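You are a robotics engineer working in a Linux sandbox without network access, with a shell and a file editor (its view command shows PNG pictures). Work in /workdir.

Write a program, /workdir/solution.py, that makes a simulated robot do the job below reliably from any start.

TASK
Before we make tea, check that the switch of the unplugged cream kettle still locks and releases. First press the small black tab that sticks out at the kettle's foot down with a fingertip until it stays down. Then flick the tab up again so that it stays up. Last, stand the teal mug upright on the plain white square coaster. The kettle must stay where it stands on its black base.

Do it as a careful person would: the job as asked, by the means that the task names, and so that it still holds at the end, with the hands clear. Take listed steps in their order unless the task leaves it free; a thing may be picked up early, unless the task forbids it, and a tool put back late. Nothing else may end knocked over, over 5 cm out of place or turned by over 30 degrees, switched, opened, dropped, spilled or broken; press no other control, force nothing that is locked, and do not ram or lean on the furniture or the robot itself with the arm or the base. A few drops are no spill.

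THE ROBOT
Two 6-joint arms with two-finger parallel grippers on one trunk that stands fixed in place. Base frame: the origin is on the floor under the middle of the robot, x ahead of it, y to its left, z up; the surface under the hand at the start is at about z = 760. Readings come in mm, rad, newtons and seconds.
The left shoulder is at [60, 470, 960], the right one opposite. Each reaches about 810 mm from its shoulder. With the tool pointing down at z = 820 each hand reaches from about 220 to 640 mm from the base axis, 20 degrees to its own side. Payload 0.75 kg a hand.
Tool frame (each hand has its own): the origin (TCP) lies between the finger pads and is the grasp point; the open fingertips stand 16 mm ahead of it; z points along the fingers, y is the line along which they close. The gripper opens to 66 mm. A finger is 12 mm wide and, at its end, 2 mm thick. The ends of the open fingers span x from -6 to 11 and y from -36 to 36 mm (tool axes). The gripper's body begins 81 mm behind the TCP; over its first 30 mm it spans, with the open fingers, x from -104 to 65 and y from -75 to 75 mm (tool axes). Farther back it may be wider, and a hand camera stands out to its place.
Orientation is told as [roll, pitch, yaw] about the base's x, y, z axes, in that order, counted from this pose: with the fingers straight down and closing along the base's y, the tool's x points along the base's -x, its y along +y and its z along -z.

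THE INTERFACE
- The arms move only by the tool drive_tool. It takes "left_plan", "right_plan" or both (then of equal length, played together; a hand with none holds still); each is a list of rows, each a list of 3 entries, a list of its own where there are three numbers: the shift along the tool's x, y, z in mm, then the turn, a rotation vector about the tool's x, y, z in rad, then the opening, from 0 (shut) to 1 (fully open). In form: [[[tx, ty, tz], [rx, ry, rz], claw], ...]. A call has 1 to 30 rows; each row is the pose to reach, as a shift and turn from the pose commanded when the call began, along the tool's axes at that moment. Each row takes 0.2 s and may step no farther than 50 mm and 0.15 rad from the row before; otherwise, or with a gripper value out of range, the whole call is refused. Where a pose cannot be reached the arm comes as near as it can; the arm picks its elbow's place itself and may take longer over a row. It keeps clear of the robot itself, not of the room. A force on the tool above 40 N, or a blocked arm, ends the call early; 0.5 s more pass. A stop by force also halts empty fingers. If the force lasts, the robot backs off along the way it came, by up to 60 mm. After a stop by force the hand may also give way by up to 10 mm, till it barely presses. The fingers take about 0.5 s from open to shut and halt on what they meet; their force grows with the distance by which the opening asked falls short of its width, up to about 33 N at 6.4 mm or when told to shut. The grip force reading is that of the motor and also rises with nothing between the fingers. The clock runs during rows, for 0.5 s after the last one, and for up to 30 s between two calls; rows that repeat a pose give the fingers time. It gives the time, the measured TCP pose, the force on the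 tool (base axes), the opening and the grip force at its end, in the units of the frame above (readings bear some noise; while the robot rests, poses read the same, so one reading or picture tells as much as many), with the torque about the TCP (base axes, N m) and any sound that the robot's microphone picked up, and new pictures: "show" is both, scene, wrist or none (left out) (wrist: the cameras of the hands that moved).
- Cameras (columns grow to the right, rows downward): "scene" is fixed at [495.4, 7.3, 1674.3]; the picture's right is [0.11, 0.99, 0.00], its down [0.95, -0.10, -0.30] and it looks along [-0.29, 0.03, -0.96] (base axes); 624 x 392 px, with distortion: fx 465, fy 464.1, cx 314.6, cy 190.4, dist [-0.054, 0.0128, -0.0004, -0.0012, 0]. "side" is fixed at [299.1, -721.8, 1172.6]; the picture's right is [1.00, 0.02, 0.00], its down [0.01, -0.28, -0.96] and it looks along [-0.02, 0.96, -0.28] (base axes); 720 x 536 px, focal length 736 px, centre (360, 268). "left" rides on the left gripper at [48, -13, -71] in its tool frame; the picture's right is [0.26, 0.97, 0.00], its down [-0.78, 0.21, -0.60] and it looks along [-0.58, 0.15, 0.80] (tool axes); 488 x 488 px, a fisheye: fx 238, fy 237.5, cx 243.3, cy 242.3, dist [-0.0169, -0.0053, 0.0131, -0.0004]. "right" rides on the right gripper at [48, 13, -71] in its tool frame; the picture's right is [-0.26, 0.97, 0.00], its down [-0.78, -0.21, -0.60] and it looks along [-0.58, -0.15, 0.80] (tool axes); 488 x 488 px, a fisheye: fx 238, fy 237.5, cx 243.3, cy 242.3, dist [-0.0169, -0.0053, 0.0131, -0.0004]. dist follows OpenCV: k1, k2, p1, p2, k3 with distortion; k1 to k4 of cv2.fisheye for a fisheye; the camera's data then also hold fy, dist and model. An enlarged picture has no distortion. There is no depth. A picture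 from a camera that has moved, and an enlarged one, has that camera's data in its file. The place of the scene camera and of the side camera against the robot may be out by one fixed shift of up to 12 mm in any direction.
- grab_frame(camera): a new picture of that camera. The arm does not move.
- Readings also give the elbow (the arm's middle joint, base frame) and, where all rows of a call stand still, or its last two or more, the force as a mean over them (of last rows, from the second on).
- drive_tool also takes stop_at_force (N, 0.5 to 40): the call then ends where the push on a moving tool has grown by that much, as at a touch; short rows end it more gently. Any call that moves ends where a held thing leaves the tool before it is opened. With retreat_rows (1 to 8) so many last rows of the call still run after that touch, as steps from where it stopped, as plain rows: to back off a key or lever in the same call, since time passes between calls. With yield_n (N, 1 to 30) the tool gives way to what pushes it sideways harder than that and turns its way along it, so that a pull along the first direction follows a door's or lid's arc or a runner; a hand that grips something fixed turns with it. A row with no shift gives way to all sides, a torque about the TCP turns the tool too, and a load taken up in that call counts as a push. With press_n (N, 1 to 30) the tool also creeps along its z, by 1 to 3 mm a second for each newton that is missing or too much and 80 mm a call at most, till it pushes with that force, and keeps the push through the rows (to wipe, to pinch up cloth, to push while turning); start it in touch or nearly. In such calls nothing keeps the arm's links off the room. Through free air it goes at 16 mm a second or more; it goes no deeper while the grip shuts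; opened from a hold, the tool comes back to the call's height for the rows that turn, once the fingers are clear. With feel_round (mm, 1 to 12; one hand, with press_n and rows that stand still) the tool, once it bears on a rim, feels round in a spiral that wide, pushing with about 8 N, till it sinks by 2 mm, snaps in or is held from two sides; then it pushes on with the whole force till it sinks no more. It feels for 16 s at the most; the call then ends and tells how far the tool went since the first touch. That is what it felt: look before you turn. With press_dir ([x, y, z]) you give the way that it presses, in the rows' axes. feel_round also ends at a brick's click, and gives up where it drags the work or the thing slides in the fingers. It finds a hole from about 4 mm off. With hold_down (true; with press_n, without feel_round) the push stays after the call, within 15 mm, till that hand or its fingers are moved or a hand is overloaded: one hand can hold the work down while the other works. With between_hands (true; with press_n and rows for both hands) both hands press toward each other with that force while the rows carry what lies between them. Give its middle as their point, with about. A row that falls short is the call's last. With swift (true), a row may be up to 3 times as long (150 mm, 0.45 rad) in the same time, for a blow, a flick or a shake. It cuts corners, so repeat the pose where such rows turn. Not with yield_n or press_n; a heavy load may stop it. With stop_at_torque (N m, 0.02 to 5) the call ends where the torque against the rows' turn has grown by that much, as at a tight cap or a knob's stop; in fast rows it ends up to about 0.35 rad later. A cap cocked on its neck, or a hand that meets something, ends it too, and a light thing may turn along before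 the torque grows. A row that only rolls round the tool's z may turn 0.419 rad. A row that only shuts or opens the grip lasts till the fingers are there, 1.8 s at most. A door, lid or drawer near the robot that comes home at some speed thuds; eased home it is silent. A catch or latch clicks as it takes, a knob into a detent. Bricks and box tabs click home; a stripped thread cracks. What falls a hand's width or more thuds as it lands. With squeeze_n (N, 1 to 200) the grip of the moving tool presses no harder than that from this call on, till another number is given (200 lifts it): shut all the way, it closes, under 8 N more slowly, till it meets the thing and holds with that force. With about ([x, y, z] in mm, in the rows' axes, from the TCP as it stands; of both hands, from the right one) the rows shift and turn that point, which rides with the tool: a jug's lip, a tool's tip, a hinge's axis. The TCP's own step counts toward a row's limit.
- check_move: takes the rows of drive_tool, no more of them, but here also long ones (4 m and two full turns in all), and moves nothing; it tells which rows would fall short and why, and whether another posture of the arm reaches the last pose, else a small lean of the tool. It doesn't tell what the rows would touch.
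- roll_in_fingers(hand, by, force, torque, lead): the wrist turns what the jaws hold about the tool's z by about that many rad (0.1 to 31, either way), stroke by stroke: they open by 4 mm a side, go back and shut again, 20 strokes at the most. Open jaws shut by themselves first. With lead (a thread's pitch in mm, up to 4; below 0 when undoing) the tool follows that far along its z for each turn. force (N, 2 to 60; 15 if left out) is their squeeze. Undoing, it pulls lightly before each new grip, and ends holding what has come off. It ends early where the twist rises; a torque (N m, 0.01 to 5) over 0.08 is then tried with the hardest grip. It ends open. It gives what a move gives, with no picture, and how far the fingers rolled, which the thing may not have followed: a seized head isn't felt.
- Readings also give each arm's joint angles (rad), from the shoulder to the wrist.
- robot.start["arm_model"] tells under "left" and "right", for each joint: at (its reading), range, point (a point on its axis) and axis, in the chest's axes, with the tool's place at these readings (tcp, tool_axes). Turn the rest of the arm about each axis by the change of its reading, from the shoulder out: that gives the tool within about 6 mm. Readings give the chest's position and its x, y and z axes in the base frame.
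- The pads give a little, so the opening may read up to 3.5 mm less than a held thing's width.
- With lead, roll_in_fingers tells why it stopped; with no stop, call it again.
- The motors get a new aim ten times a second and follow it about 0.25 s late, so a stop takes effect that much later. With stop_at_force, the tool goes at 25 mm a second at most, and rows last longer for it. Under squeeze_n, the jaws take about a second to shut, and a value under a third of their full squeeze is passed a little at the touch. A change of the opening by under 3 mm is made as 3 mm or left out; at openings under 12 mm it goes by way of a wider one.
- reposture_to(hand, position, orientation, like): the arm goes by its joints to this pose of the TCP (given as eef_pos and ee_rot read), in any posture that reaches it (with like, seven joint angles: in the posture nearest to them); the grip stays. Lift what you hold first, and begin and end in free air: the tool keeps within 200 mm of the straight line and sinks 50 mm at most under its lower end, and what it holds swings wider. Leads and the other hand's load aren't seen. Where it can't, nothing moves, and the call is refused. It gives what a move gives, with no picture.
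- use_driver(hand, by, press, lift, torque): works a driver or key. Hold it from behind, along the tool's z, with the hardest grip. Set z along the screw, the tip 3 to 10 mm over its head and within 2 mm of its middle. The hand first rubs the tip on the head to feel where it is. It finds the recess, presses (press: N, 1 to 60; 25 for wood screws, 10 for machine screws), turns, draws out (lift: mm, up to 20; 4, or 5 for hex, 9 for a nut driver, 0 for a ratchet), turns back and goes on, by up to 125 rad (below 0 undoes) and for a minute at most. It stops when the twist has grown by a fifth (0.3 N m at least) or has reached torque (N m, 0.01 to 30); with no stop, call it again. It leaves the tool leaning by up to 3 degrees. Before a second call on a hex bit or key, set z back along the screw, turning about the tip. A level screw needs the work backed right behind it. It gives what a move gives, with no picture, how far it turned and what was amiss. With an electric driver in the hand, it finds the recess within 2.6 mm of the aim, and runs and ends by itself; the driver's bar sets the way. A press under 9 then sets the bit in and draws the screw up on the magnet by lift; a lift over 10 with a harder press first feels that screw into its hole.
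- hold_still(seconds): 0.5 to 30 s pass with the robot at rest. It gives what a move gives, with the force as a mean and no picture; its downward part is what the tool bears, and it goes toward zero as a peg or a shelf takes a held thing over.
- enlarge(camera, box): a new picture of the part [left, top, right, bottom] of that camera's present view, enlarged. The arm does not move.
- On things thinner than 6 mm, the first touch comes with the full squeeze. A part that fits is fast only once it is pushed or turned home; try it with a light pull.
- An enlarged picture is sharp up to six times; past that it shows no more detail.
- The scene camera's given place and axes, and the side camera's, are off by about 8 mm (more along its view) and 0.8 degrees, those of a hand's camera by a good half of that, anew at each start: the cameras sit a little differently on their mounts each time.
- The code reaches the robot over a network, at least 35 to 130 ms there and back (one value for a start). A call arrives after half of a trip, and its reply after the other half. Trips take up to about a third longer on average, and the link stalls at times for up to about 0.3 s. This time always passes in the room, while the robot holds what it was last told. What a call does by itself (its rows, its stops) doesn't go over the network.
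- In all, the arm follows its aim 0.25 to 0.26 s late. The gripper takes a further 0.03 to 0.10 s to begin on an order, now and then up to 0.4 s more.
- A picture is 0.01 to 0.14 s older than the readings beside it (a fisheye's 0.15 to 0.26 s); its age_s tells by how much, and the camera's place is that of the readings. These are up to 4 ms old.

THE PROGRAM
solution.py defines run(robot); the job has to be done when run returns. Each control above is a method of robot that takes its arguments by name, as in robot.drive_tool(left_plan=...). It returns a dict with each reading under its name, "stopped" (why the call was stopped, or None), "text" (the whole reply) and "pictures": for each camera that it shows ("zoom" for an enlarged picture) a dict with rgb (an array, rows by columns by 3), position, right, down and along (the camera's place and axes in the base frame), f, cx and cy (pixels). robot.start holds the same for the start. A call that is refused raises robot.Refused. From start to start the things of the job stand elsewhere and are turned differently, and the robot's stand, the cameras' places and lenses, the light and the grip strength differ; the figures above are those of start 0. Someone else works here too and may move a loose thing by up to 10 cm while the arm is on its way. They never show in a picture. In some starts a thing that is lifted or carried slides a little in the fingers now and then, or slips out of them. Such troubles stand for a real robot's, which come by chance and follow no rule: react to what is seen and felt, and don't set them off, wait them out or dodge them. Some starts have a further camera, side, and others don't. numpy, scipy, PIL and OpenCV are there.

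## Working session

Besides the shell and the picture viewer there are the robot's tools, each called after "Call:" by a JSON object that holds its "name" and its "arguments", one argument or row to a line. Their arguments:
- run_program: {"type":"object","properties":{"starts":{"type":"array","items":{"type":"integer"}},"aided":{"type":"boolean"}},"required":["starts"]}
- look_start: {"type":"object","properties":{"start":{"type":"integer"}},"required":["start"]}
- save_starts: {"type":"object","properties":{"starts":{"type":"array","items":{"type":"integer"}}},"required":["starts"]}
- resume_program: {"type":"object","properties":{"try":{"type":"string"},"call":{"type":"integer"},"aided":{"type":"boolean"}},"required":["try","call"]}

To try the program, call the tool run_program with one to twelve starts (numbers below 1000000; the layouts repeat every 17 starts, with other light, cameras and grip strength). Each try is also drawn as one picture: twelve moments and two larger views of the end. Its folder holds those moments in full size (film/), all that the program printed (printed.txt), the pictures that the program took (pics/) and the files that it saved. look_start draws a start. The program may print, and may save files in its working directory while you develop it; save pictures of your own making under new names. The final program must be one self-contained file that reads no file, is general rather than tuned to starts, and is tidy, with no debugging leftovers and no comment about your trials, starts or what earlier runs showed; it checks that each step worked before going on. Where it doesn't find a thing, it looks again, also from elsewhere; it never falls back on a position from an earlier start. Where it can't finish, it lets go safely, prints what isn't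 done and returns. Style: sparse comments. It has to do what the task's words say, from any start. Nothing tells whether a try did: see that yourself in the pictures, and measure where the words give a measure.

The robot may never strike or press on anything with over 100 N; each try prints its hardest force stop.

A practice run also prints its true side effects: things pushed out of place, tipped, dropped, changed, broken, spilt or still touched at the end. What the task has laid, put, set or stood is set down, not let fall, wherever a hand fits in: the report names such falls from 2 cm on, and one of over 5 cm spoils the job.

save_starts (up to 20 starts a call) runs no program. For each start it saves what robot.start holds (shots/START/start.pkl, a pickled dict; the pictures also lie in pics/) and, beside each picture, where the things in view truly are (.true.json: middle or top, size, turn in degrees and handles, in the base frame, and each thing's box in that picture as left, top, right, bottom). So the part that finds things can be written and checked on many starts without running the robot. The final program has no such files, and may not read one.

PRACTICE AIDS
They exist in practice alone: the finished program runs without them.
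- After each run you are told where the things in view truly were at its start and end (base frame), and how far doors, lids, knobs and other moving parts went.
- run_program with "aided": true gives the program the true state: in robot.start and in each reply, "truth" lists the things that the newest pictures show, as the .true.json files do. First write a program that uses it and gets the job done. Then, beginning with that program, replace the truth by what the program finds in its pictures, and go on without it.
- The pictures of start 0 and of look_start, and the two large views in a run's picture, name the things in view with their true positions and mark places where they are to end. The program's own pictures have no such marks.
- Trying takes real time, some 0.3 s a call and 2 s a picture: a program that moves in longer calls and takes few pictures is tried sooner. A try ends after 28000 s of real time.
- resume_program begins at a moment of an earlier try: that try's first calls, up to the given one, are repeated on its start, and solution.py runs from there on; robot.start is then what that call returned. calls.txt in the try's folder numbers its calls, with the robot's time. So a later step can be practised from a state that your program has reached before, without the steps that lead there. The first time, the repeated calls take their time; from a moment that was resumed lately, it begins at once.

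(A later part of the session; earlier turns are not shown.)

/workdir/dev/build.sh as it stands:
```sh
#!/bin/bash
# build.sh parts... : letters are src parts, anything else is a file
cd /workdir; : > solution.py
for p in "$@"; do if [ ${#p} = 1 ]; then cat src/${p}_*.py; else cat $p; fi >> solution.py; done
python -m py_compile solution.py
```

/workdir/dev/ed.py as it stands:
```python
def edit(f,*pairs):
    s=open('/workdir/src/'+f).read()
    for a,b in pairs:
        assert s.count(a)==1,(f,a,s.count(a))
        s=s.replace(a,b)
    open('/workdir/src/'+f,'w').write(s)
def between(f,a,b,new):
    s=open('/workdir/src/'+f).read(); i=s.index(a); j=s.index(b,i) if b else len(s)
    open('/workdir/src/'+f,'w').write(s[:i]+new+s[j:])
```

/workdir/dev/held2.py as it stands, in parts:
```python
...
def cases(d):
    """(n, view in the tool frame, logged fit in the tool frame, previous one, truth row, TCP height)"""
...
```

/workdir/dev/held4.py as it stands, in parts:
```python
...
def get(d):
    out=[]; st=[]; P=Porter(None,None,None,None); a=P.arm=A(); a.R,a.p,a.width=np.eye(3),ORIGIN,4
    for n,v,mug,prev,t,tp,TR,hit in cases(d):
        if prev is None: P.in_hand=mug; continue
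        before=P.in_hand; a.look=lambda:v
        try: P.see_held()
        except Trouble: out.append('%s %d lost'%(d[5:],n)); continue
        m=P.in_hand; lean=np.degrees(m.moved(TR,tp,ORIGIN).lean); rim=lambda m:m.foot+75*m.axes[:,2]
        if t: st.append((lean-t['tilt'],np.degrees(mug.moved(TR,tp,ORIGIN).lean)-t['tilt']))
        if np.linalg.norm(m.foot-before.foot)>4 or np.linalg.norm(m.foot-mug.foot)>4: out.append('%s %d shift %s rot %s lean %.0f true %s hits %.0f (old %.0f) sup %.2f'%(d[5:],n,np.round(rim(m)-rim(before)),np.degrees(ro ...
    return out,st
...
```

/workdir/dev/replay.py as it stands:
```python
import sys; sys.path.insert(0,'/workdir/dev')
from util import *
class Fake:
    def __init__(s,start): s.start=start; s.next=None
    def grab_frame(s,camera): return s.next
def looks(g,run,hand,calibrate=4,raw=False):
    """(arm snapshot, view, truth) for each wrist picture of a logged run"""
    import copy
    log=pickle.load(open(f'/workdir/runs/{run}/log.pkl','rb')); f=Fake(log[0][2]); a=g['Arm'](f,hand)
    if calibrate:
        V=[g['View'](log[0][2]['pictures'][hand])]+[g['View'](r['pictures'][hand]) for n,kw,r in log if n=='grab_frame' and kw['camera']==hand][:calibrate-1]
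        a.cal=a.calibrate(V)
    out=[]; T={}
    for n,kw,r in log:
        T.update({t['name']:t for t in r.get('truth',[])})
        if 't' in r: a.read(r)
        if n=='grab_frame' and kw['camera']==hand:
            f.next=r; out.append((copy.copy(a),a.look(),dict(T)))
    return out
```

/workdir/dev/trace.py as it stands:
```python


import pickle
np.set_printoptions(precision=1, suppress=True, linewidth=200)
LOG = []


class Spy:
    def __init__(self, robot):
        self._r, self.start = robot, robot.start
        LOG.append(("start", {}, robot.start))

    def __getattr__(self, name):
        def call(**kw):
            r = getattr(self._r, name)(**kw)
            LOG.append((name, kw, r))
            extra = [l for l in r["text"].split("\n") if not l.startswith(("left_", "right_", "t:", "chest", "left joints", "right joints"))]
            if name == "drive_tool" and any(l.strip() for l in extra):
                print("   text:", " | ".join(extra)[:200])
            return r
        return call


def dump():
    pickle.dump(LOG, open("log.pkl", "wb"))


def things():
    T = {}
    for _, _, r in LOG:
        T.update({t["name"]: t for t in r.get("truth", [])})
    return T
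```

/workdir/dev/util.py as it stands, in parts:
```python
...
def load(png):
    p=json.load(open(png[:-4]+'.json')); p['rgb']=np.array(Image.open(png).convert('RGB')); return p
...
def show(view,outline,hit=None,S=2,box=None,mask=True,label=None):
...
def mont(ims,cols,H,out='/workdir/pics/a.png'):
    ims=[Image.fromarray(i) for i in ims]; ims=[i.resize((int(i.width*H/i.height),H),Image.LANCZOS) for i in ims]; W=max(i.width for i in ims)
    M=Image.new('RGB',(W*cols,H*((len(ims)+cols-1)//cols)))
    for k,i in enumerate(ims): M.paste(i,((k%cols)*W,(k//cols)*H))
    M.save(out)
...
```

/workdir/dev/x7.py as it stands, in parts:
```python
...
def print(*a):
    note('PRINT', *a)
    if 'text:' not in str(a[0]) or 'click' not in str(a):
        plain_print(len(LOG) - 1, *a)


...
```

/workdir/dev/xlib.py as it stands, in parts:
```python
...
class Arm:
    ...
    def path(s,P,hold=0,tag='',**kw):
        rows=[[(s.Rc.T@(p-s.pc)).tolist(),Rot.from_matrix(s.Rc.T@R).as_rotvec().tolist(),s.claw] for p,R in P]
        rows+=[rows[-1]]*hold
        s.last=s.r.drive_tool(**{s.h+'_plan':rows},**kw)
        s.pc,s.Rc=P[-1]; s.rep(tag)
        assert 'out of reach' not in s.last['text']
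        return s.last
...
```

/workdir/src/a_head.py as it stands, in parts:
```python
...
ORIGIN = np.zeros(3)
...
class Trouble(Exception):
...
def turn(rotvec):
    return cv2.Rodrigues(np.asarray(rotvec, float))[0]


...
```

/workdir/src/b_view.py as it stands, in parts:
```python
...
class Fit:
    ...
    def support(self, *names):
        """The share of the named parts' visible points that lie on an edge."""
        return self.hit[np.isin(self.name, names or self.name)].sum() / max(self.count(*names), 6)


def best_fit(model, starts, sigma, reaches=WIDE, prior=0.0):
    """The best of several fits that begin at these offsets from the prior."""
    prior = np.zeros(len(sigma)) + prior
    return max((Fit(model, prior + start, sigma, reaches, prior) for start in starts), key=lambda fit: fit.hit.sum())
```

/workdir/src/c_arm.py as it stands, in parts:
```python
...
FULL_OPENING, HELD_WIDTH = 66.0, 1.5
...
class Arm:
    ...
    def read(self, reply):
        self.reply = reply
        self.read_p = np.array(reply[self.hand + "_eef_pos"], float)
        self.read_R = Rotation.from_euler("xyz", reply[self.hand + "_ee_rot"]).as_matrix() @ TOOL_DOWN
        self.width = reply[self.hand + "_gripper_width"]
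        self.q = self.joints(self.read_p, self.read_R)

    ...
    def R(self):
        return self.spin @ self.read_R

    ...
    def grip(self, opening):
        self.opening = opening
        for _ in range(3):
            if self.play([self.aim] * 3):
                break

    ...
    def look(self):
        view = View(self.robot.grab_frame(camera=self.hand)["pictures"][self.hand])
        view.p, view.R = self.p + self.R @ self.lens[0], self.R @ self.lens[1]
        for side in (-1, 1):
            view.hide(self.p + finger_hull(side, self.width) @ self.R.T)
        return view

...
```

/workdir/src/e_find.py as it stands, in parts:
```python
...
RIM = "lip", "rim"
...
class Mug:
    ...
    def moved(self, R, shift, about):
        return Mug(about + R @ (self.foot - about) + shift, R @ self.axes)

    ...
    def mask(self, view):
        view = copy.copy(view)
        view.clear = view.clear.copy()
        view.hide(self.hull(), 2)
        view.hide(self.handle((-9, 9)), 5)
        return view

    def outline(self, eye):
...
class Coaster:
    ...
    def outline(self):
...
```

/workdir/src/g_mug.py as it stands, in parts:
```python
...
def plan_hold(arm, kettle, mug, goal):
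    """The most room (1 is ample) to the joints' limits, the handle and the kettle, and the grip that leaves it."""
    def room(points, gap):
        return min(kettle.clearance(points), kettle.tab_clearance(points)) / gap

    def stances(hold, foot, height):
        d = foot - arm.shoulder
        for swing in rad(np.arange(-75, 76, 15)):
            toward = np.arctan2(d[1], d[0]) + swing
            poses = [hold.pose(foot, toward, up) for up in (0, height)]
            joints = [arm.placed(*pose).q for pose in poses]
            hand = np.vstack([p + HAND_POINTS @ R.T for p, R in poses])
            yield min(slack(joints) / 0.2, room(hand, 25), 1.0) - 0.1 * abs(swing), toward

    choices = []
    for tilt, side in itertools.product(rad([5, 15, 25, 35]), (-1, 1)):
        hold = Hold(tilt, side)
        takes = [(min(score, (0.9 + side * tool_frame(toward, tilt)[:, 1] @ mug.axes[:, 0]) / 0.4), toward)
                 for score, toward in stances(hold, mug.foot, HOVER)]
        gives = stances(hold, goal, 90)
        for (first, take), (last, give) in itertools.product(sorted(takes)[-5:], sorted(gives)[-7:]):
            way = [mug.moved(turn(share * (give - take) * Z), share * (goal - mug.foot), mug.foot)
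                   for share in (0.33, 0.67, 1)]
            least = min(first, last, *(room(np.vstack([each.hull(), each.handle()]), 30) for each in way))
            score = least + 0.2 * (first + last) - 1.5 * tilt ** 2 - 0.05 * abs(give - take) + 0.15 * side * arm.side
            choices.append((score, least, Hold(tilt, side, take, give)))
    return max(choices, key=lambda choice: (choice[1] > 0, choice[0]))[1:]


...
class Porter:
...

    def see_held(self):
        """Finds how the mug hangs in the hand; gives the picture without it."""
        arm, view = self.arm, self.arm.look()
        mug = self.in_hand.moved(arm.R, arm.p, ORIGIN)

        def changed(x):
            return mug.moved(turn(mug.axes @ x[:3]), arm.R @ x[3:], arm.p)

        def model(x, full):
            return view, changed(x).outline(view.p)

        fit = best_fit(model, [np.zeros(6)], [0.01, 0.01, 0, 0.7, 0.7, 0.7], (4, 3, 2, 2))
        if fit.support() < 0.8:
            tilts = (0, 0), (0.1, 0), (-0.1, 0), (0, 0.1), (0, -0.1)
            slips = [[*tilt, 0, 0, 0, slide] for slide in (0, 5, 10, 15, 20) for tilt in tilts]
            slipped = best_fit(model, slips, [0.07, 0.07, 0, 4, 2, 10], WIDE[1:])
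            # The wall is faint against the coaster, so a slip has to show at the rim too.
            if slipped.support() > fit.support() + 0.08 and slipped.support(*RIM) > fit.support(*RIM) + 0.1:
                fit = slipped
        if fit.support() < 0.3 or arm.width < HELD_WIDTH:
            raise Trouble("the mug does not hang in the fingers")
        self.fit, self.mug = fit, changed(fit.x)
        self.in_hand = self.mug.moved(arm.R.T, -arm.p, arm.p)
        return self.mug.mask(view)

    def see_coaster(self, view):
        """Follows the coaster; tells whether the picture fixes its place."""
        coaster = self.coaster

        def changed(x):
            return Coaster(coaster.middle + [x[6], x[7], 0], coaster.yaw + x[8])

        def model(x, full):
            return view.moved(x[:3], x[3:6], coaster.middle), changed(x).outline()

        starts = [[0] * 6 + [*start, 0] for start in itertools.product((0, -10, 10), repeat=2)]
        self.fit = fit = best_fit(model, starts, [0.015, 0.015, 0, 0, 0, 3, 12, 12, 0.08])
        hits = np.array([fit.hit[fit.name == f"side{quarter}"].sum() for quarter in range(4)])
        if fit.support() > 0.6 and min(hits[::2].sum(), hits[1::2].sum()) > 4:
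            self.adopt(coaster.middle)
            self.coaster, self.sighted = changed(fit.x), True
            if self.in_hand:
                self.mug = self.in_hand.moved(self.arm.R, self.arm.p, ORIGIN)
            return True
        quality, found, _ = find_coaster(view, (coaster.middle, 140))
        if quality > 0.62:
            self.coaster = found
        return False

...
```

```bash
cd /workdir && python - <<'E'
import sys; sys.path.insert(0,'dev')
from held2 import *
ims=[]
for run,ns in (('018_start210',(24,26,28)),('012_start108',(24,26,28)),('012_start107',(71,73,75))):
    for n,v,mug,prev,t,tp,TR,hit in cases('runs/'+run):
        if n in ns: ims.append(show(v,mug.outline(v.p),hit,box=[0,20,300,320],label='%s %d'%(run[-3:],n),mask=False))
    log=pickle.load(open('runs/%s/log.pkl'%run,'rb'))
    print(run,[(n,log[n][0][:4],round(log[n][2]['t'],1),log[n][2]['right_gripper_width'],log[n][2]['right_gripper_force'],log[n][2]['stopped']) for n in range(ns[0],ns[-1]+1)])
mont(ims,3,300)
E
```

```text
Traceback (most recent call last):
  File "<stdin>", line 8, in <module>
KeyError: 't'
```

View /workdir/pics/a.png

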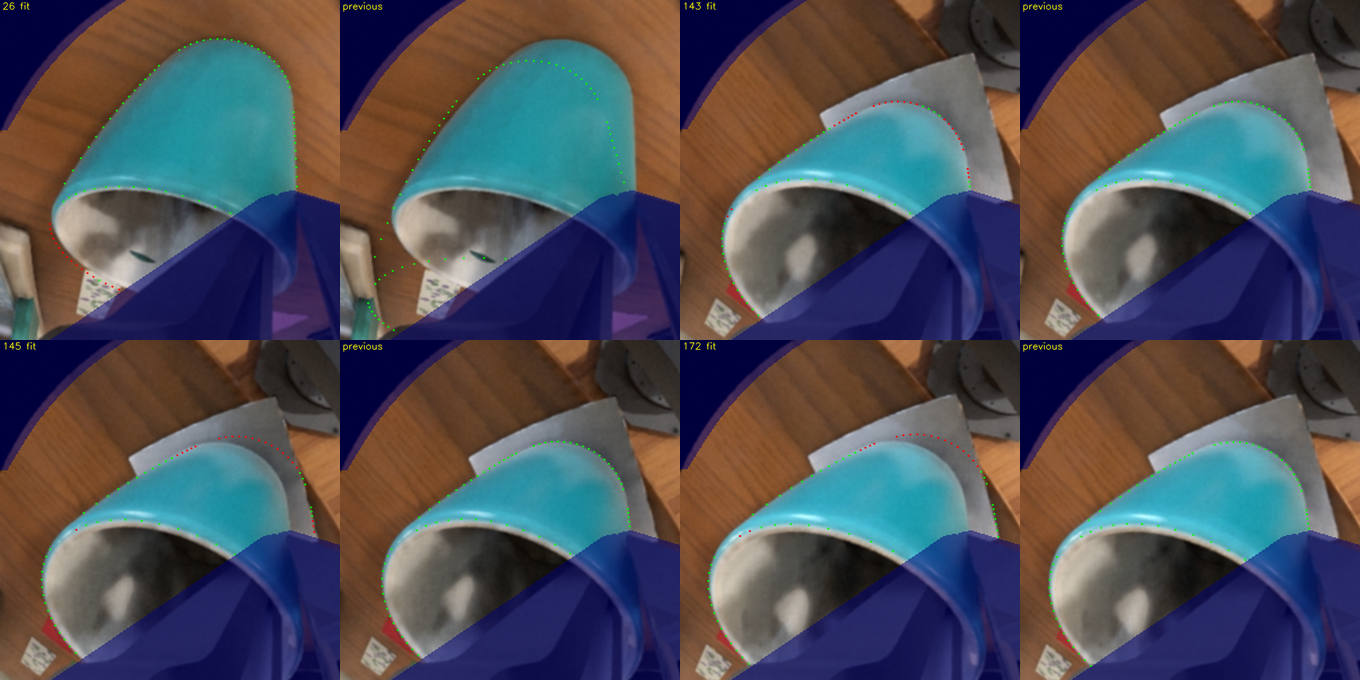

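```bash
cd /workdir && python - <<'E'
import sys; sys.path.insert(0,'dev')
from held2 import *
ims=[]
for run,ns in (('018_start210',(24,26,28)),('012_start108',(24,26,28)),('012_start107',(71,73,75))):
    for n,v,mug,prev,t,tp,TR,hit in cases('runs/'+run):
        if n in ns: ims.append(show(v,mug.outline(v.p),hit,box=[0,20,300,320],label='%s %d'%(run[-3:],n),mask=False))
    log=pickle.load(open('runs/%s/log.pkl'%run,'rb'))
    print(run,[(n,round(log[n][2]['t'],1),log[n][2]['right_gripper_width'],log[n][2]['right_gripper_force']) if 't' in log[n][2] else (n,log[n][2]['pictures']['right'].get('age_s')) for n in range(ns[0]-1,ns[-1]+1)])
mont(ims,3,300,'/workdir/pics/b.png')
E
```

```text
018_start210 [(23, 28.9, 6.0, 32.8), (24, 0.186), (25, 30.7, 4.7, 30.0), (26, 0.164), (27, 32.7, 4.1, 33.2), (28, 0.178)]
012_start108 [(23, 28.7, 6.6, 33.2), (24, 0.183), (25, 30.9, 5.3, 29.9), (26, 0.184), (27, 33.1, 4.2, 33.1), (28, 0.179)]
012_start107 [(70, 100.7, 4.4, 31.9), (71, 0.166), (72, 102.8, 10.6, 0.6), (73, 0.185), (74, 105.3, 3.6, 32.2), (75, 0.18)]
```

View /workdir/pics/b.png

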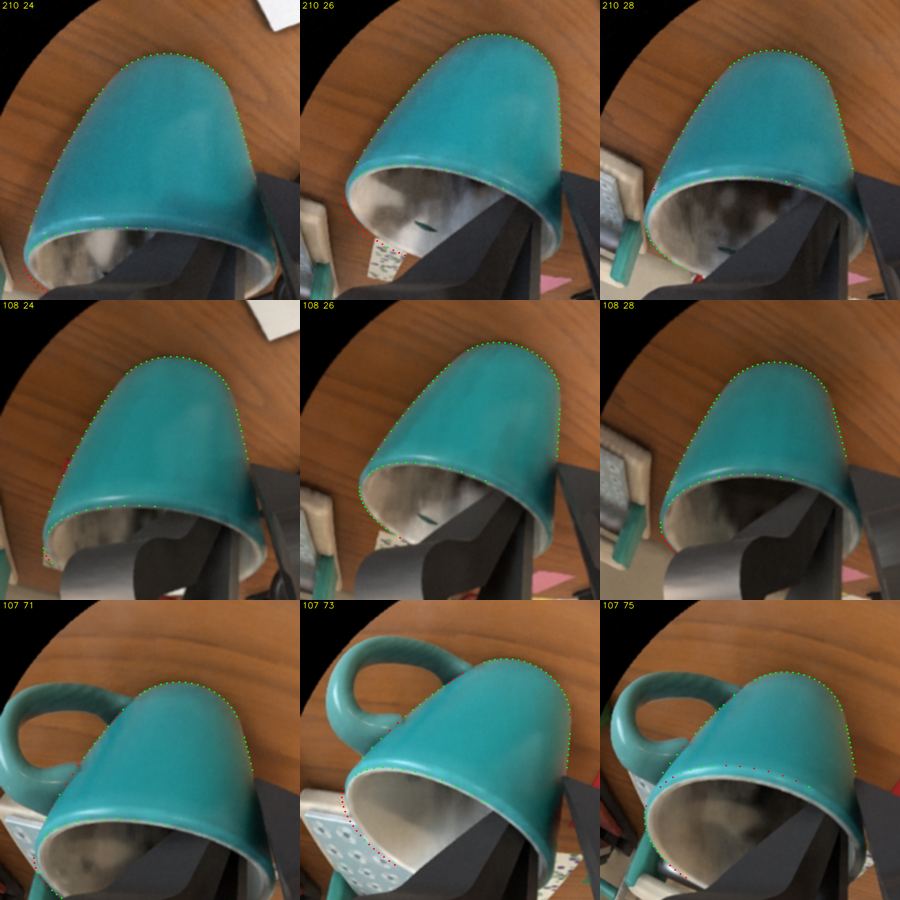

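```bash
cd /workdir && python - <<'E'
import sys; sys.path.insert(0,'dev')
from ed import *
between('g_mug.py','    def see_held(self):','    def see_coaster(self, view):','''    def match_held(self, view):
        """Fits the held mug to the picture; tells whether it hangs as it did before."""
        arm = self.arm
        mug = self.in_hand.moved(arm.R, arm.p, ORIGIN)

        def changed(x):
            return mug.moved(turn(mug.axes @ x[:3]), arm.R @ x[3:], arm.p)

        def model(x, full):
            return view, changed(x).outline(view.p)

        self.fit = same = best_fit(model, [np.zeros(6)], [0.01, 0.01, 0, 0.7, 0.7, 0.7], (4, 3, 2, 2))
        if same.support() < 0.8:
            tilts = (0, 0), (0.1, 0), (-0.1, 0), (0, 0.1), (0, -0.1)
            slips = [[*tilt, 0, 0, 0, slide] for slide in (0, 5, 10, 15, 20) for tilt in tilts]
            slipped = best_fit(model, slips, [0.07, 0.07, 0, 4, 2, 10])
            # The wall is faint against the coaster, so a small gain counts only if the rim shares in it.
            needed = 0.08 if slipped.support(*RIM) > same.support(*RIM) + 0.1 else 0.3
            if slipped.support() > same.support() + needed:
                self.fit = slipped
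        self.mug = changed(self.fit.x)
        return self.fit is same and same.support() > 0.3

    def see_held(self):
        """Finds how the mug hangs in the hand, after a slip with a renewed grip; gives the picture without it."""
        arm, view = self.arm, self.arm.look()
        if not self.match_held(view):
            arm.grip(0)
            view = arm.look()
            self.match_held(view)
        if self.fit.support() < 0.3 or arm.width < HELD_WIDTH:
            raise Trouble("the mug does not hang in the fingers")
        self.in_hand = self.mug.moved(arm.R.T, -arm.p, arm.p)
        return self.mug.mask(view)

''')
s=open('dev/held4.py').read().replace("a.R,a.p,a.width=np.eye(3),ORIGIN,4","a.R,a.p,a.width=np.eye(3),ORIGIN,4; a.grip=lambda o:None"); open('dev/held4.py','w').write(s)
E
timeout 550 python dev/held4.py '01[2-68]'; sed -n '/def sight_coaster/,/def bring/p;/def deliver/,$p' src/g_mug.py
```

```text
012_start107 73 shift [ 8.  0. 11.] rot [-14.  -1.   3.] lean 14 true None hits 54 (old 52) sup 0.72
012_start107 75 shift [-4. -1. -0.] rot [11.  0. -3.] lean 12 true None hits 58 (old 57) sup 0.78
012_start108 26 shift [ 6.  0. 17.] rot [-12.  -1.   5.] lean 14 true None hits 73 (old 75) sup 0.96
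012_start108 28 shift [-6. -1. -4.] rot [13. -1. -5.] lean 14 true None hits 65 (old 65) sup 0.93
012_start110 103 shift [ 2.  0. 10.] rot [-1. -1.  0.] lean 2 true None hits 68 (old 68) sup 0.98
013_start111 78 shift [ 3. -1. 17.] rot [-3. -1.  1.] lean 3 true None hits 57 (old 60) sup 0.72
013_start131 81 shift [1. 0. 9.] rot [-0. -3.  0.] lean 3 true None hits 57 (old 57) sup 0.80
013_start132 120 shift [-1. -1.  5.] rot [-2.  1.  0.] lean 2 true None hits 54 (old 54) sup 0.82
013_start132 122 shift [ 0. -0.  5.] rot [-0. -0.  0.] lean 1 true None hits 56 (old 56) sup 0.84
016_start159 116 shift [ 3. -0. 11.] rot [ 1. -2.  0.] lean 2 true None hits 66 (old 61) sup 0.90
016_start171 24 shift [ 1. -0.  7.] rot [-0.  3. -0.] lean 2 true None hits 54 (old 54) sup 0.77
016_start178 106 shift [ 1. -1.  9.] rot [-1.  1.  0.] lean 2 true None hits 62 (old 61) sup 0.90
018_start210 26 shift [ 7.  1. 19.] rot [-11.   1.   5.] lean 12 true 1 hits 73 (old 63) sup 0.92
018_start210 28 shift [-4. -2. -3.] rot [10. -1. -4.] lean 10 true 10 hits 74 (old 74) sup 0.99
018_start210 139 shift [ 1. -0.  6.] rot [-1. -1.  0.] lean 1 true 1 hits 67 (old 67) sup 0.99
018_start210 145 shift [-0.  0.  0.] rot [ 0. -0. -0.] lean 0 true 1 hits 36 (old 42) sup 0.53
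018_start210 147 shift [ 0. -0.  0.] rot [-0.  0. -0.] lean 4 true 4 hits 38 (old 35) sup 0.56
018_start210 172 shift [-0.  0. -0.] rot [-0.  0.  0.] lean 1 true 1 hits 34 (old 45) sup 0.50
018_start210 174 shift [ 0. -0.  0.] rot [-0.  0.  0.] lean 5 true 4 hits 38 (old 36) sup 0.57
018_start211 85 shift [ 3. -1. 12.] rot [-3. -2.  1.] lean 4 true 4 hits 73 (old 73) sup 0.96
215 [1.31 1.36] [11.19 10.51]
    def sight_coaster(self, hold):
        """Goes to look at the coaster, and from farther back if the mug hides it."""
        for up, back in ((90, 0), (90, 0), (110, 60), (110, 60)):
            p, R = hold.pose(self.coaster.middle, hold.give, up)
            self.arm.go(p - back * heading(hold.give), R=R)
            near = flat(self.mug.foot - self.coaster.middle) < 80
            if self.see_coaster(self.see_mug()[1] if near else self.mug.mask(self.arm.look())):
                return
        raise Trouble("the hand's camera does not make out the coaster")

    def take(self):
        arm = self.arm
        for _ in range(7):
            goal, handle = self.goal, self.mug.axes[:, 0]
            room, hold = plan_hold(arm, self.kettle, self.mug, goal)
            if room < 0:
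                raise Trouble("there is no room to take the mug to its place")
            p, R = hold.pose(self.mug.foot, hold.take, HOVER)
            arm.go(p, R=R)
            moved, view = self.see_mug()
            self.see_coaster(view)
            if self.spot is None and not self.sighted:
                self.sight_coaster(hold)
                continue
            if max(moved, flat(self.goal - goal)) > 35 or handle @ self.mug.axes[:, 0] < 0.95:
                continue
            for up in (85, 50, 22, 0):
                p, R = hold.pose(self.mug.foot, hold.take, up)
                arm.go(p, R=R, speed=80)
                if self.see_mug()[0] > 15:
                    arm.rise(arm.p[2] + HOVER - up)
                    break
            else:
                arm.settle(hold.pose(self.mug.foot, hold.take)[0], R, within=2.5)
                arm.grip(0)
                self.hold, self.in_hand, self.origin = hold, self.mug.moved(arm.R.T, -arm.p, arm.p), self.mug.foot
                return
        raise Trouble("the mug does not keep still")

    def bring(self, foot, toward, speed=70.0):
    def deliver(self):
        for _ in range(6):
            self.take()
            try:
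                self.carry()
            except Trouble as trouble:
                print(trouble)
            finally:
                self.let_go()
            seen = self.see_coaster(self.see_mug()[1])
            if self.spot is None and not seen and flat(self.mug.foot - self.goal) < 40:
                self.sight_coaster(self.hold)
            if flat(self.mug.foot - self.goal) < (9 if self.spot is None else 20):
                return
        raise Trouble("the mug did not get to its place")
```

```bash
cd /workdir && dev/build.sh a b c d e f g h dev/trace.py dev/x7.py && sed -i 's/+ 0.15 \* side \* arm.side/- 0.6 * side * arm.side/' solution.py && grep -c -- '- 0.6 \* side' solution.py
```

```text
1
```

Call:
{"name": "run_program", "arguments": {
  "starts": [219,204,207,211,213,214],
  "aided": true
}}

```text
start 219: the program ran to its end; ended at 141 s after 105 calls; force stops 0; side effects: none; picture: runs/019_start219/film.png
truly, at the start (base frame, mm): kettle switch middle [397.0, 169.0, 798.0], turned to 0.0 degrees (shut 0.0, open 14.0); mug middle [477.0, -94.0, 807.0], turned 162.0 degrees; blank coaster middle [270.0, -14.0, 762.0], turned 151.0 degrees; kettle lid middle [353.0, 270.0, 975.0], turned to -0.0 degrees (shut 0.0, open 82.0); kettle middle [381.0, 267.0, 874.0], turned -5.0 degrees; kettle base middle [350.0, 270.0, 771.0], turned -5.0 degrees; gift tag middle [530.0, 30.0, 761.0], turned -88.0 degrees; gift tag middle [530.0, 100.0, 761.0], turned -86.0 degrees; kettle cord middle [344.0, 423.0, 769.0]; embosser plate middle [655.0, -170.0, 796.0], slid to 0.0 (shut 0.0, open 185.0); kettle plug middle [390.0, 470.0, 774.0], turned -90.0 degrees; gift tag middle [645.0, 100.0, 761.0], turned -85.0 degrees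; tape dispenser middle [520.0, -380.0, 796.0], turned -90.0 degrees
truly, at the end (base frame, mm): kettle switch middle [397.0, 169.0, 798.0], turned to 0.0 degrees (shut 0.0, open 14.0); mug middle [252.0, -12.0, 811.0], turned -173.0 degrees; blank coaster middle [270.0, -13.0, 762.0], turned 151.0 degrees; kettle lid middle [354.0, 270.0, 975.0], turned to -0.0 degrees (shut 0.0, open 82.0); kettle middle [381.0, 267.0, 874.0], turned -5.0 degrees; kettle plug middle [390.0, 470.0, 774.0], turned -90.0 degrees; kettle cord middle [344.0, 423.0, 769.0]; seal press lever middle [637.0, 530.0, 912.0], turned to -0.0 degrees (shut 0.0, open 38.0); kettle base middle [350.0, 270.0, 771.0], turned -5.0 degrees; tape dispenser middle [520.0, -380.0, 796.0], turned -90.0 degrees; foil press power switch middle [605.0, -413.0, 796.0], slid to 0.0 (shut 0.0, open 12.0); hole punch lever middle [637.0, 680.0, 883.0], turned to -0.0 degrees (shut 0.0, open 32.0)
truly, parts that move: kettle switch turns from 0 (shut) to 14 (open) degrees: 0 at the start, 0 to 14 on the way, 0 at the end; kettle lid turns from 0 (shut) to 82 (open) degrees: -0 at the start, -0 to -0 on the way, -0 at the end; embosser plate slides from 0 (shut) to 185 (open) mm: 0 at the start, 0 to 0 on the way, 0 at the end; seal press lever turns from 0 (shut) to 38 (open) degrees: -0 at the start, -0 to -0 on the way, -0 at the end; hole punch lever turns from 0 (shut) to 32 (open) degrees: -0 at the start, -0 to -0 on the way, -0 at the end; foil press power switch slides from 0 (shut) to 12 (open) mm: 0 at the start, 0 to 0 on the way, 0 at the end; embosser crank turns from 0 (shut) to 800 (open) degrees: 0 at the start, 0 to 0 on the way, 0 at the end; embosser roller turns from 0 (shut) to 360 (open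) degrees: 0 at the start, 0 to 0 on the way, 0 at the end
105 done

start 204: the program ran to its end; ended at 123 s after 91 calls; force stops 0; side effects: none; picture: runs/019_start204/film.png
truly, at the start (base frame, mm): kettle switch middle [397.0, 169.0, 798.0], turned to 0.0 degrees (shut 0.0, open 14.0); mug middle [419.0, -135.0, 807.0], turned -41.0 degrees; blank coaster middle [292.0, 1.0, 762.0], turned 0.0 degrees; kettle lid middle [353.0, 270.0, 975.0], turned to -0.0 degrees (shut 0.0, open 82.0); kettle middle [381.0, 267.0, 874.0], turned -5.0 degrees; kettle base middle [350.0, 270.0, 771.0], turned -5.0 degrees; gift tag middle [530.0, 30.0, 761.0], turned -88.0 degrees; kettle cord middle [344.0, 423.0, 769.0]; gift tag middle [530.0, 100.0, 761.0], turned -86.0 degrees
truly, at the end (base frame, mm): kettle switch middle [397.0, 169.0, 798.0], turned to 0.0 degrees (shut 0.0, open 14.0); mug middle [312.0, 5.0, 811.0], turned -7.0 degrees; blank coaster middle [292.0, 1.0, 762.0], turned 0.0 degrees; kettle lid middle [354.0, 270.0, 975.0], turned to -0.0 degrees (shut 0.0, open 82.0); kettle middle [381.0, 267.0, 874.0], turned -5.0 degrees; seal press lever middle [637.0, 530.0, 912.0], turned to -0.0 degrees (shut 0.0, open 38.0); kettle base middle [350.0, 270.0, 771.0], turned -5.0 degrees; tape dispenser middle [520.0, -380.0, 796.0], turned -90.0 degrees; foil press power switch middle [605.0, -413.0, 796.0], slid to 0.0 (shut 0.0, open 12.0); hole punch lever middle [637.0, 680.0, 883.0], turned to -0.0 degrees (shut 0.0, open 32.0)
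truly, parts that move: kettle switch turns from 0 (shut) to 14 (open) degrees: 0 at the start, 0 to 14 on the way, 0 at the end; kettle lid turns from 0 (shut) to 82 (open) degrees: -0 at the start, -0 to -0 on the way, -0 at the end; seal press lever turns from 0 (shut) to 38 (open) degrees: -0 at the start, -0 to -0 on the way, -0 at the end; hole punch lever turns from 0 (shut) to 32 (open) degrees: -0 at the start, -0 to -0 on the way, -0 at the end; foil press power switch slides from 0 (shut) to 12 (open) mm: 0 at the start, 0 to 0 on the way, 0 at the end; embosser plate slides from 0 (shut) to 185 (open) mm: 0 at the start, 0 to 0 on the way, 0 at the end; embosser roller turns from 0 (shut) to 360 (open) degrees: 0 at the start, 0 to 0 on the way, 0 at the end; embosser crank turns from 0 (shut) to 800 (open) degrees: 0 at the start, 0 to 0 on the way, 0 at the end
91 done

start 207: the program ran to its end; ended at 126 s after 90 calls; force stops 0; side effects: none; picture: runs/019_start207/film.png
truly, at the start (base frame, mm): kettle switch middle [447.0, 169.0, 798.0], turned to 0.0 degrees (shut 0.0, open 14.0); mug middle [437.0, -126.0, 807.0], turned 177.0 degrees; blank coaster middle [421.0, 2.0, 762.0], turned -70.0 degrees; kettle lid middle [404.0, 270.0, 975.0], turned to -0.0 degrees (shut 0.0, open 82.0); kettle middle [431.0, 267.0, 874.0], turned -5.0 degrees; kettle base middle [400.0, 270.0, 771.0], turned -5.0 degrees; kettle cord middle [395.0, 423.0, 769.0]; gift tag middle [580.0, 30.0, 761.0], turned -88.0 degrees; kettle plug middle [440.0, 470.0, 774.0], turned -90.0 degrees; gift tag middle [580.0, 100.0, 761.0], turned -86.0 degrees; embosser plate middle [705.0, -170.0, 796.0], slid to 0.0 (shut 0.0, open 185.0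)
truly, at the end (base frame, mm): kettle switch middle [447.0, 169.0, 798.0], turned to 0.0 degrees (shut 0.0, open 14.0); mug middle [405.0, 4.0, 811.0], turned -179.0 degrees; blank coaster middle [422.0, 3.0, 762.0], turned -70.0 degrees; kettle lid middle [404.0, 270.0, 975.0], turned to -0.0 degrees (shut 0.0, open 82.0); kettle middle [431.0, 267.0, 874.0], turned -5.0 degrees; kettle cord middle [395.0, 423.0, 769.0]; kettle base middle [400.0, 270.0, 771.0], turned -5.0 degrees; tape dispenser middle [570.0, -380.0, 796.0], turned -90.0 degrees; seal press lever middle [687.0, 530.0, 912.0], turned to -0.0 degrees (shut 0.0, open 38.0); foil press power switch middle [655.0, -413.0, 796.0], slid to 0.0 (shut 0.0, open 12.0)
truly, parts that move: kettle switch turns from 0 (shut) to 14 (open) degrees: 0 at the start, 0 to 14 on the way, 0 at the end; kettle lid turns from 0 (shut) to 82 (open) degrees: -0 at the start, -0 to -0 on the way, -0 at the end; embosser plate slides from 0 (shut) to 185 (open) mm: 0 at the start, 0 to 0 on the way, 0 at the end; seal press lever turns from 0 (shut) to 38 (open) degrees: -0 at the start, -0 to -0 on the way, -0 at the end; foil press power switch slides from 0 (shut) to 12 (open) mm: 0 at the start, 0 to 0 on the way, 0 at the end; seal press ram slides from 0 (shut) to 16 (open) mm: -0 at the start, -0 to -0 on the way, -0 at the end; embosser crank turns from 0 (shut) to 800 (open) degrees: 0 at the start, 0 to 0 on the way, 0 at the end; embosser roller turns from 0 (shut) to 360 (open) degrees: 0 at the start, 0 to 0 on the way, 0 at the end
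90 done

start 211: the program ran to its end; ended at 138 s after 103 calls; force stops 0; side effects: none; picture: runs/019_start211/film.png
truly, at the start (base frame, mm): kettle switch middle [447.0, 119.0, 798.0], turned to 0.0 degrees (shut 0.0, open 14.0); mug middle [390.0, -164.0, 807.0], turned -13.0 degrees; blank coaster middle [460.0, 37.0, 762.0], turned -8.0 degrees; kettle lid middle [403.0, 220.0, 975.0], turned to -0.0 degrees (shut 0.0, open 82.0); kettle middle [431.0, 217.0, 874.0], turned -5.0 degrees; kettle base middle [400.0, 220.0, 771.0], turned -5.0 degrees; kettle cord middle [394.0, 373.0, 769.0]; gift tag middle [580.0, 50.0, 761.0], turned -86.0 degrees; kettle plug middle [440.0, 420.0, 774.0], turned -90.0 degrees; gift tag middle [580.0, -20.0, 761.0], turned -88.0 degrees
truly, at the end (base frame, mm): kettle switch middle [447.0, 119.0, 798.0], turned to 0.0 degrees (shut 0.0, open 14.0); mug middle [484.0, 39.0, 811.0], turned -1.0 degrees; blank coaster middle [460.0, 37.0, 762.0], turned -8.0 degrees; kettle lid middle [404.0, 220.0, 975.0], turned to -0.0 degrees (shut 0.0, open 82.0); kettle plug middle [440.0, 420.0, 774.0], turned -90.0 degrees; kettle cord middle [394.0, 373.0, 769.0]; kettle middle [431.0, 217.0, 874.0], turned -5.0 degrees; tape dispenser middle [570.0, -430.0, 796.0], turned -90.0 degrees; seal press lever middle [687.0, 480.0, 912.0], turned to -0.0 degrees (shut 0.0, open 38.0); kettle base middle [400.0, 220.0, 771.0], turned -5.0 degrees
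truly, parts that move: kettle switch turns from 0 (shut) to 14 (open) degrees: 0 at the start, 0 to 14 on the way, 0 at the end; kettle lid turns from 0 (shut) to 82 (open) degrees: -0 at the start, -0 to -0 on the way, -0 at the end; seal press lever turns from 0 (shut) to 38 (open) degrees: -0 at the start, -0 to -0 on the way, -0 at the end; embosser plate slides from 0 (shut) to 185 (open) mm: 0 at the start, 0 to 0 on the way, 0 at the end; embosser roller turns from 0 (shut) to 360 (open) degrees: 0 at the start, 0 to 0 on the way, 0 at the end; foil press power switch slides from 0 (shut) to 12 (open) mm: 0 at the start, 0 to 0 on the way, 0 at the end
103 done

start 213: the program ran to its end; ended at 137 s after 97 calls; force stops 0; side effects: none; picture: runs/019_start213/film.png
truly, at the start (base frame, mm): kettle switch middle [397.0, 119.0, 798.0], turned to 0.0 degrees (shut 0.0, open 14.0); mug middle [448.0, -189.0, 807.0], turned -143.0 degrees; blank coaster middle [404.0, 12.0, 762.0], turned 98.0 degrees; kettle lid middle [353.0, 220.0, 975.0], turned to -0.0 degrees (shut 0.0, open 82.0); kettle middle [381.0, 217.0, 874.0], turned -5.0 degrees; kettle base middle [350.0, 220.0, 771.0], turned -5.0 degrees; kettle cord middle [344.0, 373.0, 769.0]; gift tag middle [530.0, 50.0, 761.0], turned -86.0 degrees; kettle plug middle [390.0, 420.0, 774.0], turned -90.0 degrees; gift tag middle [530.0, -20.0, 761.0], turned -88.0 degrees
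truly, at the end (base frame, mm): kettle switch middle [397.0, 119.0, 798.0], turned to 0.0 degrees (shut 0.0, open 14.0); mug middle [391.0, 2.0, 811.0], turned -139.0 degrees; blank coaster middle [404.0, 12.0, 762.0], turned 98.0 degrees; kettle lid middle [353.0, 220.0, 975.0], turned to -0.0 degrees (shut 0.0, open 82.0); kettle plug middle [390.0, 420.0, 774.0], turned -90.0 degrees; kettle cord middle [344.0, 373.0, 769.0]; kettle middle [381.0, 217.0, 874.0], turned -5.0 degrees; seal press lever middle [637.0, 480.0, 912.0], turned to -0.0 degrees (shut 0.0, open 38.0); tape dispenser middle [520.0, -430.0, 796.0], turned -90.0 degrees; kettle base middle [350.0, 220.0, 771.0], turned -5.0 degrees; foil press power switch middle [605.0, -463.0, 796.0], slid to 0.0 (shut 0.0, open 12.0); hole punch lever middle [637.0, 630.0, 883.0], turned to -0.0 degrees (shut 0.0, open 32.0); seal press ram middle [665.0, 480.0, 797.0], slid to -0.0 (shut 0.0, open 16.0)
truly, parts that move: kettle switch turns from 0 (shut) to 14 (open) degrees: 0 at the start, 0 to 14 on the way, 0 at the end; kettle lid turns from 0 (shut) to 82 (open) degrees: -0 at the start, -0 to -0 on the way, -0 at the end; hole punch lever turns from 0 (shut) to 32 (open) degrees: -0 at the start, -0 to -0 on the way, -0 at the end; seal press lever turns from 0 (shut) to 38 (open) degrees: -0 at the start, -0 to -0 on the way, -0 at the end; foil press power switch slides from 0 (shut) to 12 (open) mm: 0 at the start, 0 to 0 on the way, 0 at the end; seal press ram slides from 0 (shut) to 16 (open) mm: -0 at the start, -0 to -0 on the way, -0 at the end; embosser plate slides from 0 (shut) to 185 (open) mm: 0 at the start, 0 to 0 on the way, 0 at the end; embosser roller turns from 0 (shut) to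 360 (open) degrees: 0 at the start, 0 to 0 on the way, 0 at the end
97 done

start 214: the program ran to its end; ended at 129 s after 93 calls; force stops 0; side effects: none; picture: runs/019_start214/film.png
truly, at the start (base frame, mm): kettle switch middle [397.0, 119.0, 798.0], turned to 0.0 degrees (shut 0.0, open 14.0); mug middle [360.0, -147.0, 807.0], turned -166.0 degrees; blank coaster middle [288.0, -38.0, 762.0], turned -169.0 degrees; kettle lid middle [353.0, 220.0, 975.0], turned to -0.0 degrees (shut 0.0, open 82.0); kettle middle [381.0, 217.0, 874.0], turned -5.0 degrees; gift tag middle [530.0, -20.0, 761.0], turned -88.0 degrees; kettle base middle [350.0, 220.0, 771.0], turned -5.0 degrees; gift tag middle [530.0, 50.0, 761.0], turned -86.0 degrees; embosser plate middle [655.0, -220.0, 796.0], slid to 0.0 (shut 0.0, open 185.0); tape dispenser middle [520.0, -430.0, 796.0], turned -90.0 degrees; kettle cord middle [344.0, 373.0, 769.0]
truly, at the end (base frame, mm): kettle switch middle [397.0, 119.0, 798.0], turned to 0.0 degrees (shut 0.0, open 14.0); mug middle [274.0, -43.0, 811.0], turned -151.0 degrees; blank coaster middle [288.0, -38.0, 762.0], turned -169.0 degrees; kettle lid middle [354.0, 220.0, 975.0], turned to -0.0 degrees (shut 0.0, open 82.0); kettle plug middle [390.0, 420.0, 774.0], turned -90.0 degrees; kettle cord middle [344.0, 373.0, 769.0]; kettle middle [381.0, 217.0, 874.0], turned -5.0 degrees; seal press lever middle [637.0, 480.0, 912.0], turned to -0.0 degrees (shut 0.0, open 38.0); tape dispenser middle [520.0, -430.0, 796.0], turned -90.0 degrees; kettle base middle [350.0, 220.0, 771.0], turned -5.0 degrees; foil press power switch middle [605.0, -463.0, 796.0], slid to 0.0 (shut 0.0, open 12.0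); hole punch lever middle [637.0, 630.0, 883.0], turned to -0.0 degrees (shut 0.0, open 32.0)
truly, parts that move: kettle switch turns from 0 (shut) to 14 (open) degrees: 0 at the start, 0 to 14 on the way, 0 at the end; kettle lid turns from 0 (shut) to 82 (open) degrees: -0 at the start, -0 to -0 on the way, -0 at the end; embosser plate slides from 0 (shut) to 185 (open) mm: 0 at the start, 0 to 0 on the way, 0 at the end; seal press lever turns from 0 (shut) to 38 (open) degrees: -0 at the start, -0 to -0 on the way, -0 at the end; hole punch lever turns from 0 (shut) to 32 (open) degrees: -0 at the start, -0 to -0 on the way, -0 at the end; seal press ram slides from 0 (shut) to 16 (open) mm: -0 at the start, -0 to -0 on the way, -0 at the end; foil press power switch slides from 0 (shut) to 12 (open) mm: 0 at the start, 0 to 0 on the way, 0 at the end; embosser roller turns from 0 (shut) to 360 (open) degrees: 0 at the start, 0 to 0 on the way, 0 at the end
93 done
```

```bash
cd /workdir && python dev/sum.py 019 | cut -c1-330
```

```text
019_start204 cal ['0.96', '1.0'] sw n20 min 0.72 mug n6 min 0.64 held min 0.47 depth (21, 20) ['[  5.  -15.5  17.7] 1'] off 6.4  []
019_start207 cal ['0.93', '0.94'] sw n20 min 0.85 mug n6 min 0.58 held min 0.51 depth (22, 15) ['[15.  41.  52.3] 1'] off 2.4  []
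019_start211 cal ['0.87', '0.98'] sw n21 min 0.82 mug n9 min 0.65 held min 0.55 depth (18, 17) ['[35.  -1.1  5.9] 1'] off 5.5  []
019_start213 cal ['0.95', '0.87'] sw n23 min 0.82 mug n6 min 0.64 held min 0.38 depth (22, 21) ['[ 5.  36.8 40. ] 1'] off 2.8  []
019_start214 cal ['0.94', '0.98'] sw n22 min 0.78 mug n6 min 0.59 held min 0.51 depth (19, 19) ['[ 5.  48.4 64.2] 1'] off 4.9  []
019_start219 cal ['0.92', '1.0'] sw n22 min 0.76 mug n7 min 0.67 held min 0.54 depth (20, 20) ['[ 5.  26.5 52.3] 1'] off 3.4  []
```

```bash
cd /workdir && dev/build.sh a b c d e f g h dev/trace.py dev/x7.py && python -c "print([(s,s%17) for s in (304,321,338,295,312,296,313,307,308,311,302,297)])"
```

```text
[(304, 15), (321, 15), (338, 15), (295, 6), (312, 6), (296, 7), (313, 7), (307, 1), (308, 2), (311, 5), (302, 13), (297, 8)]
```

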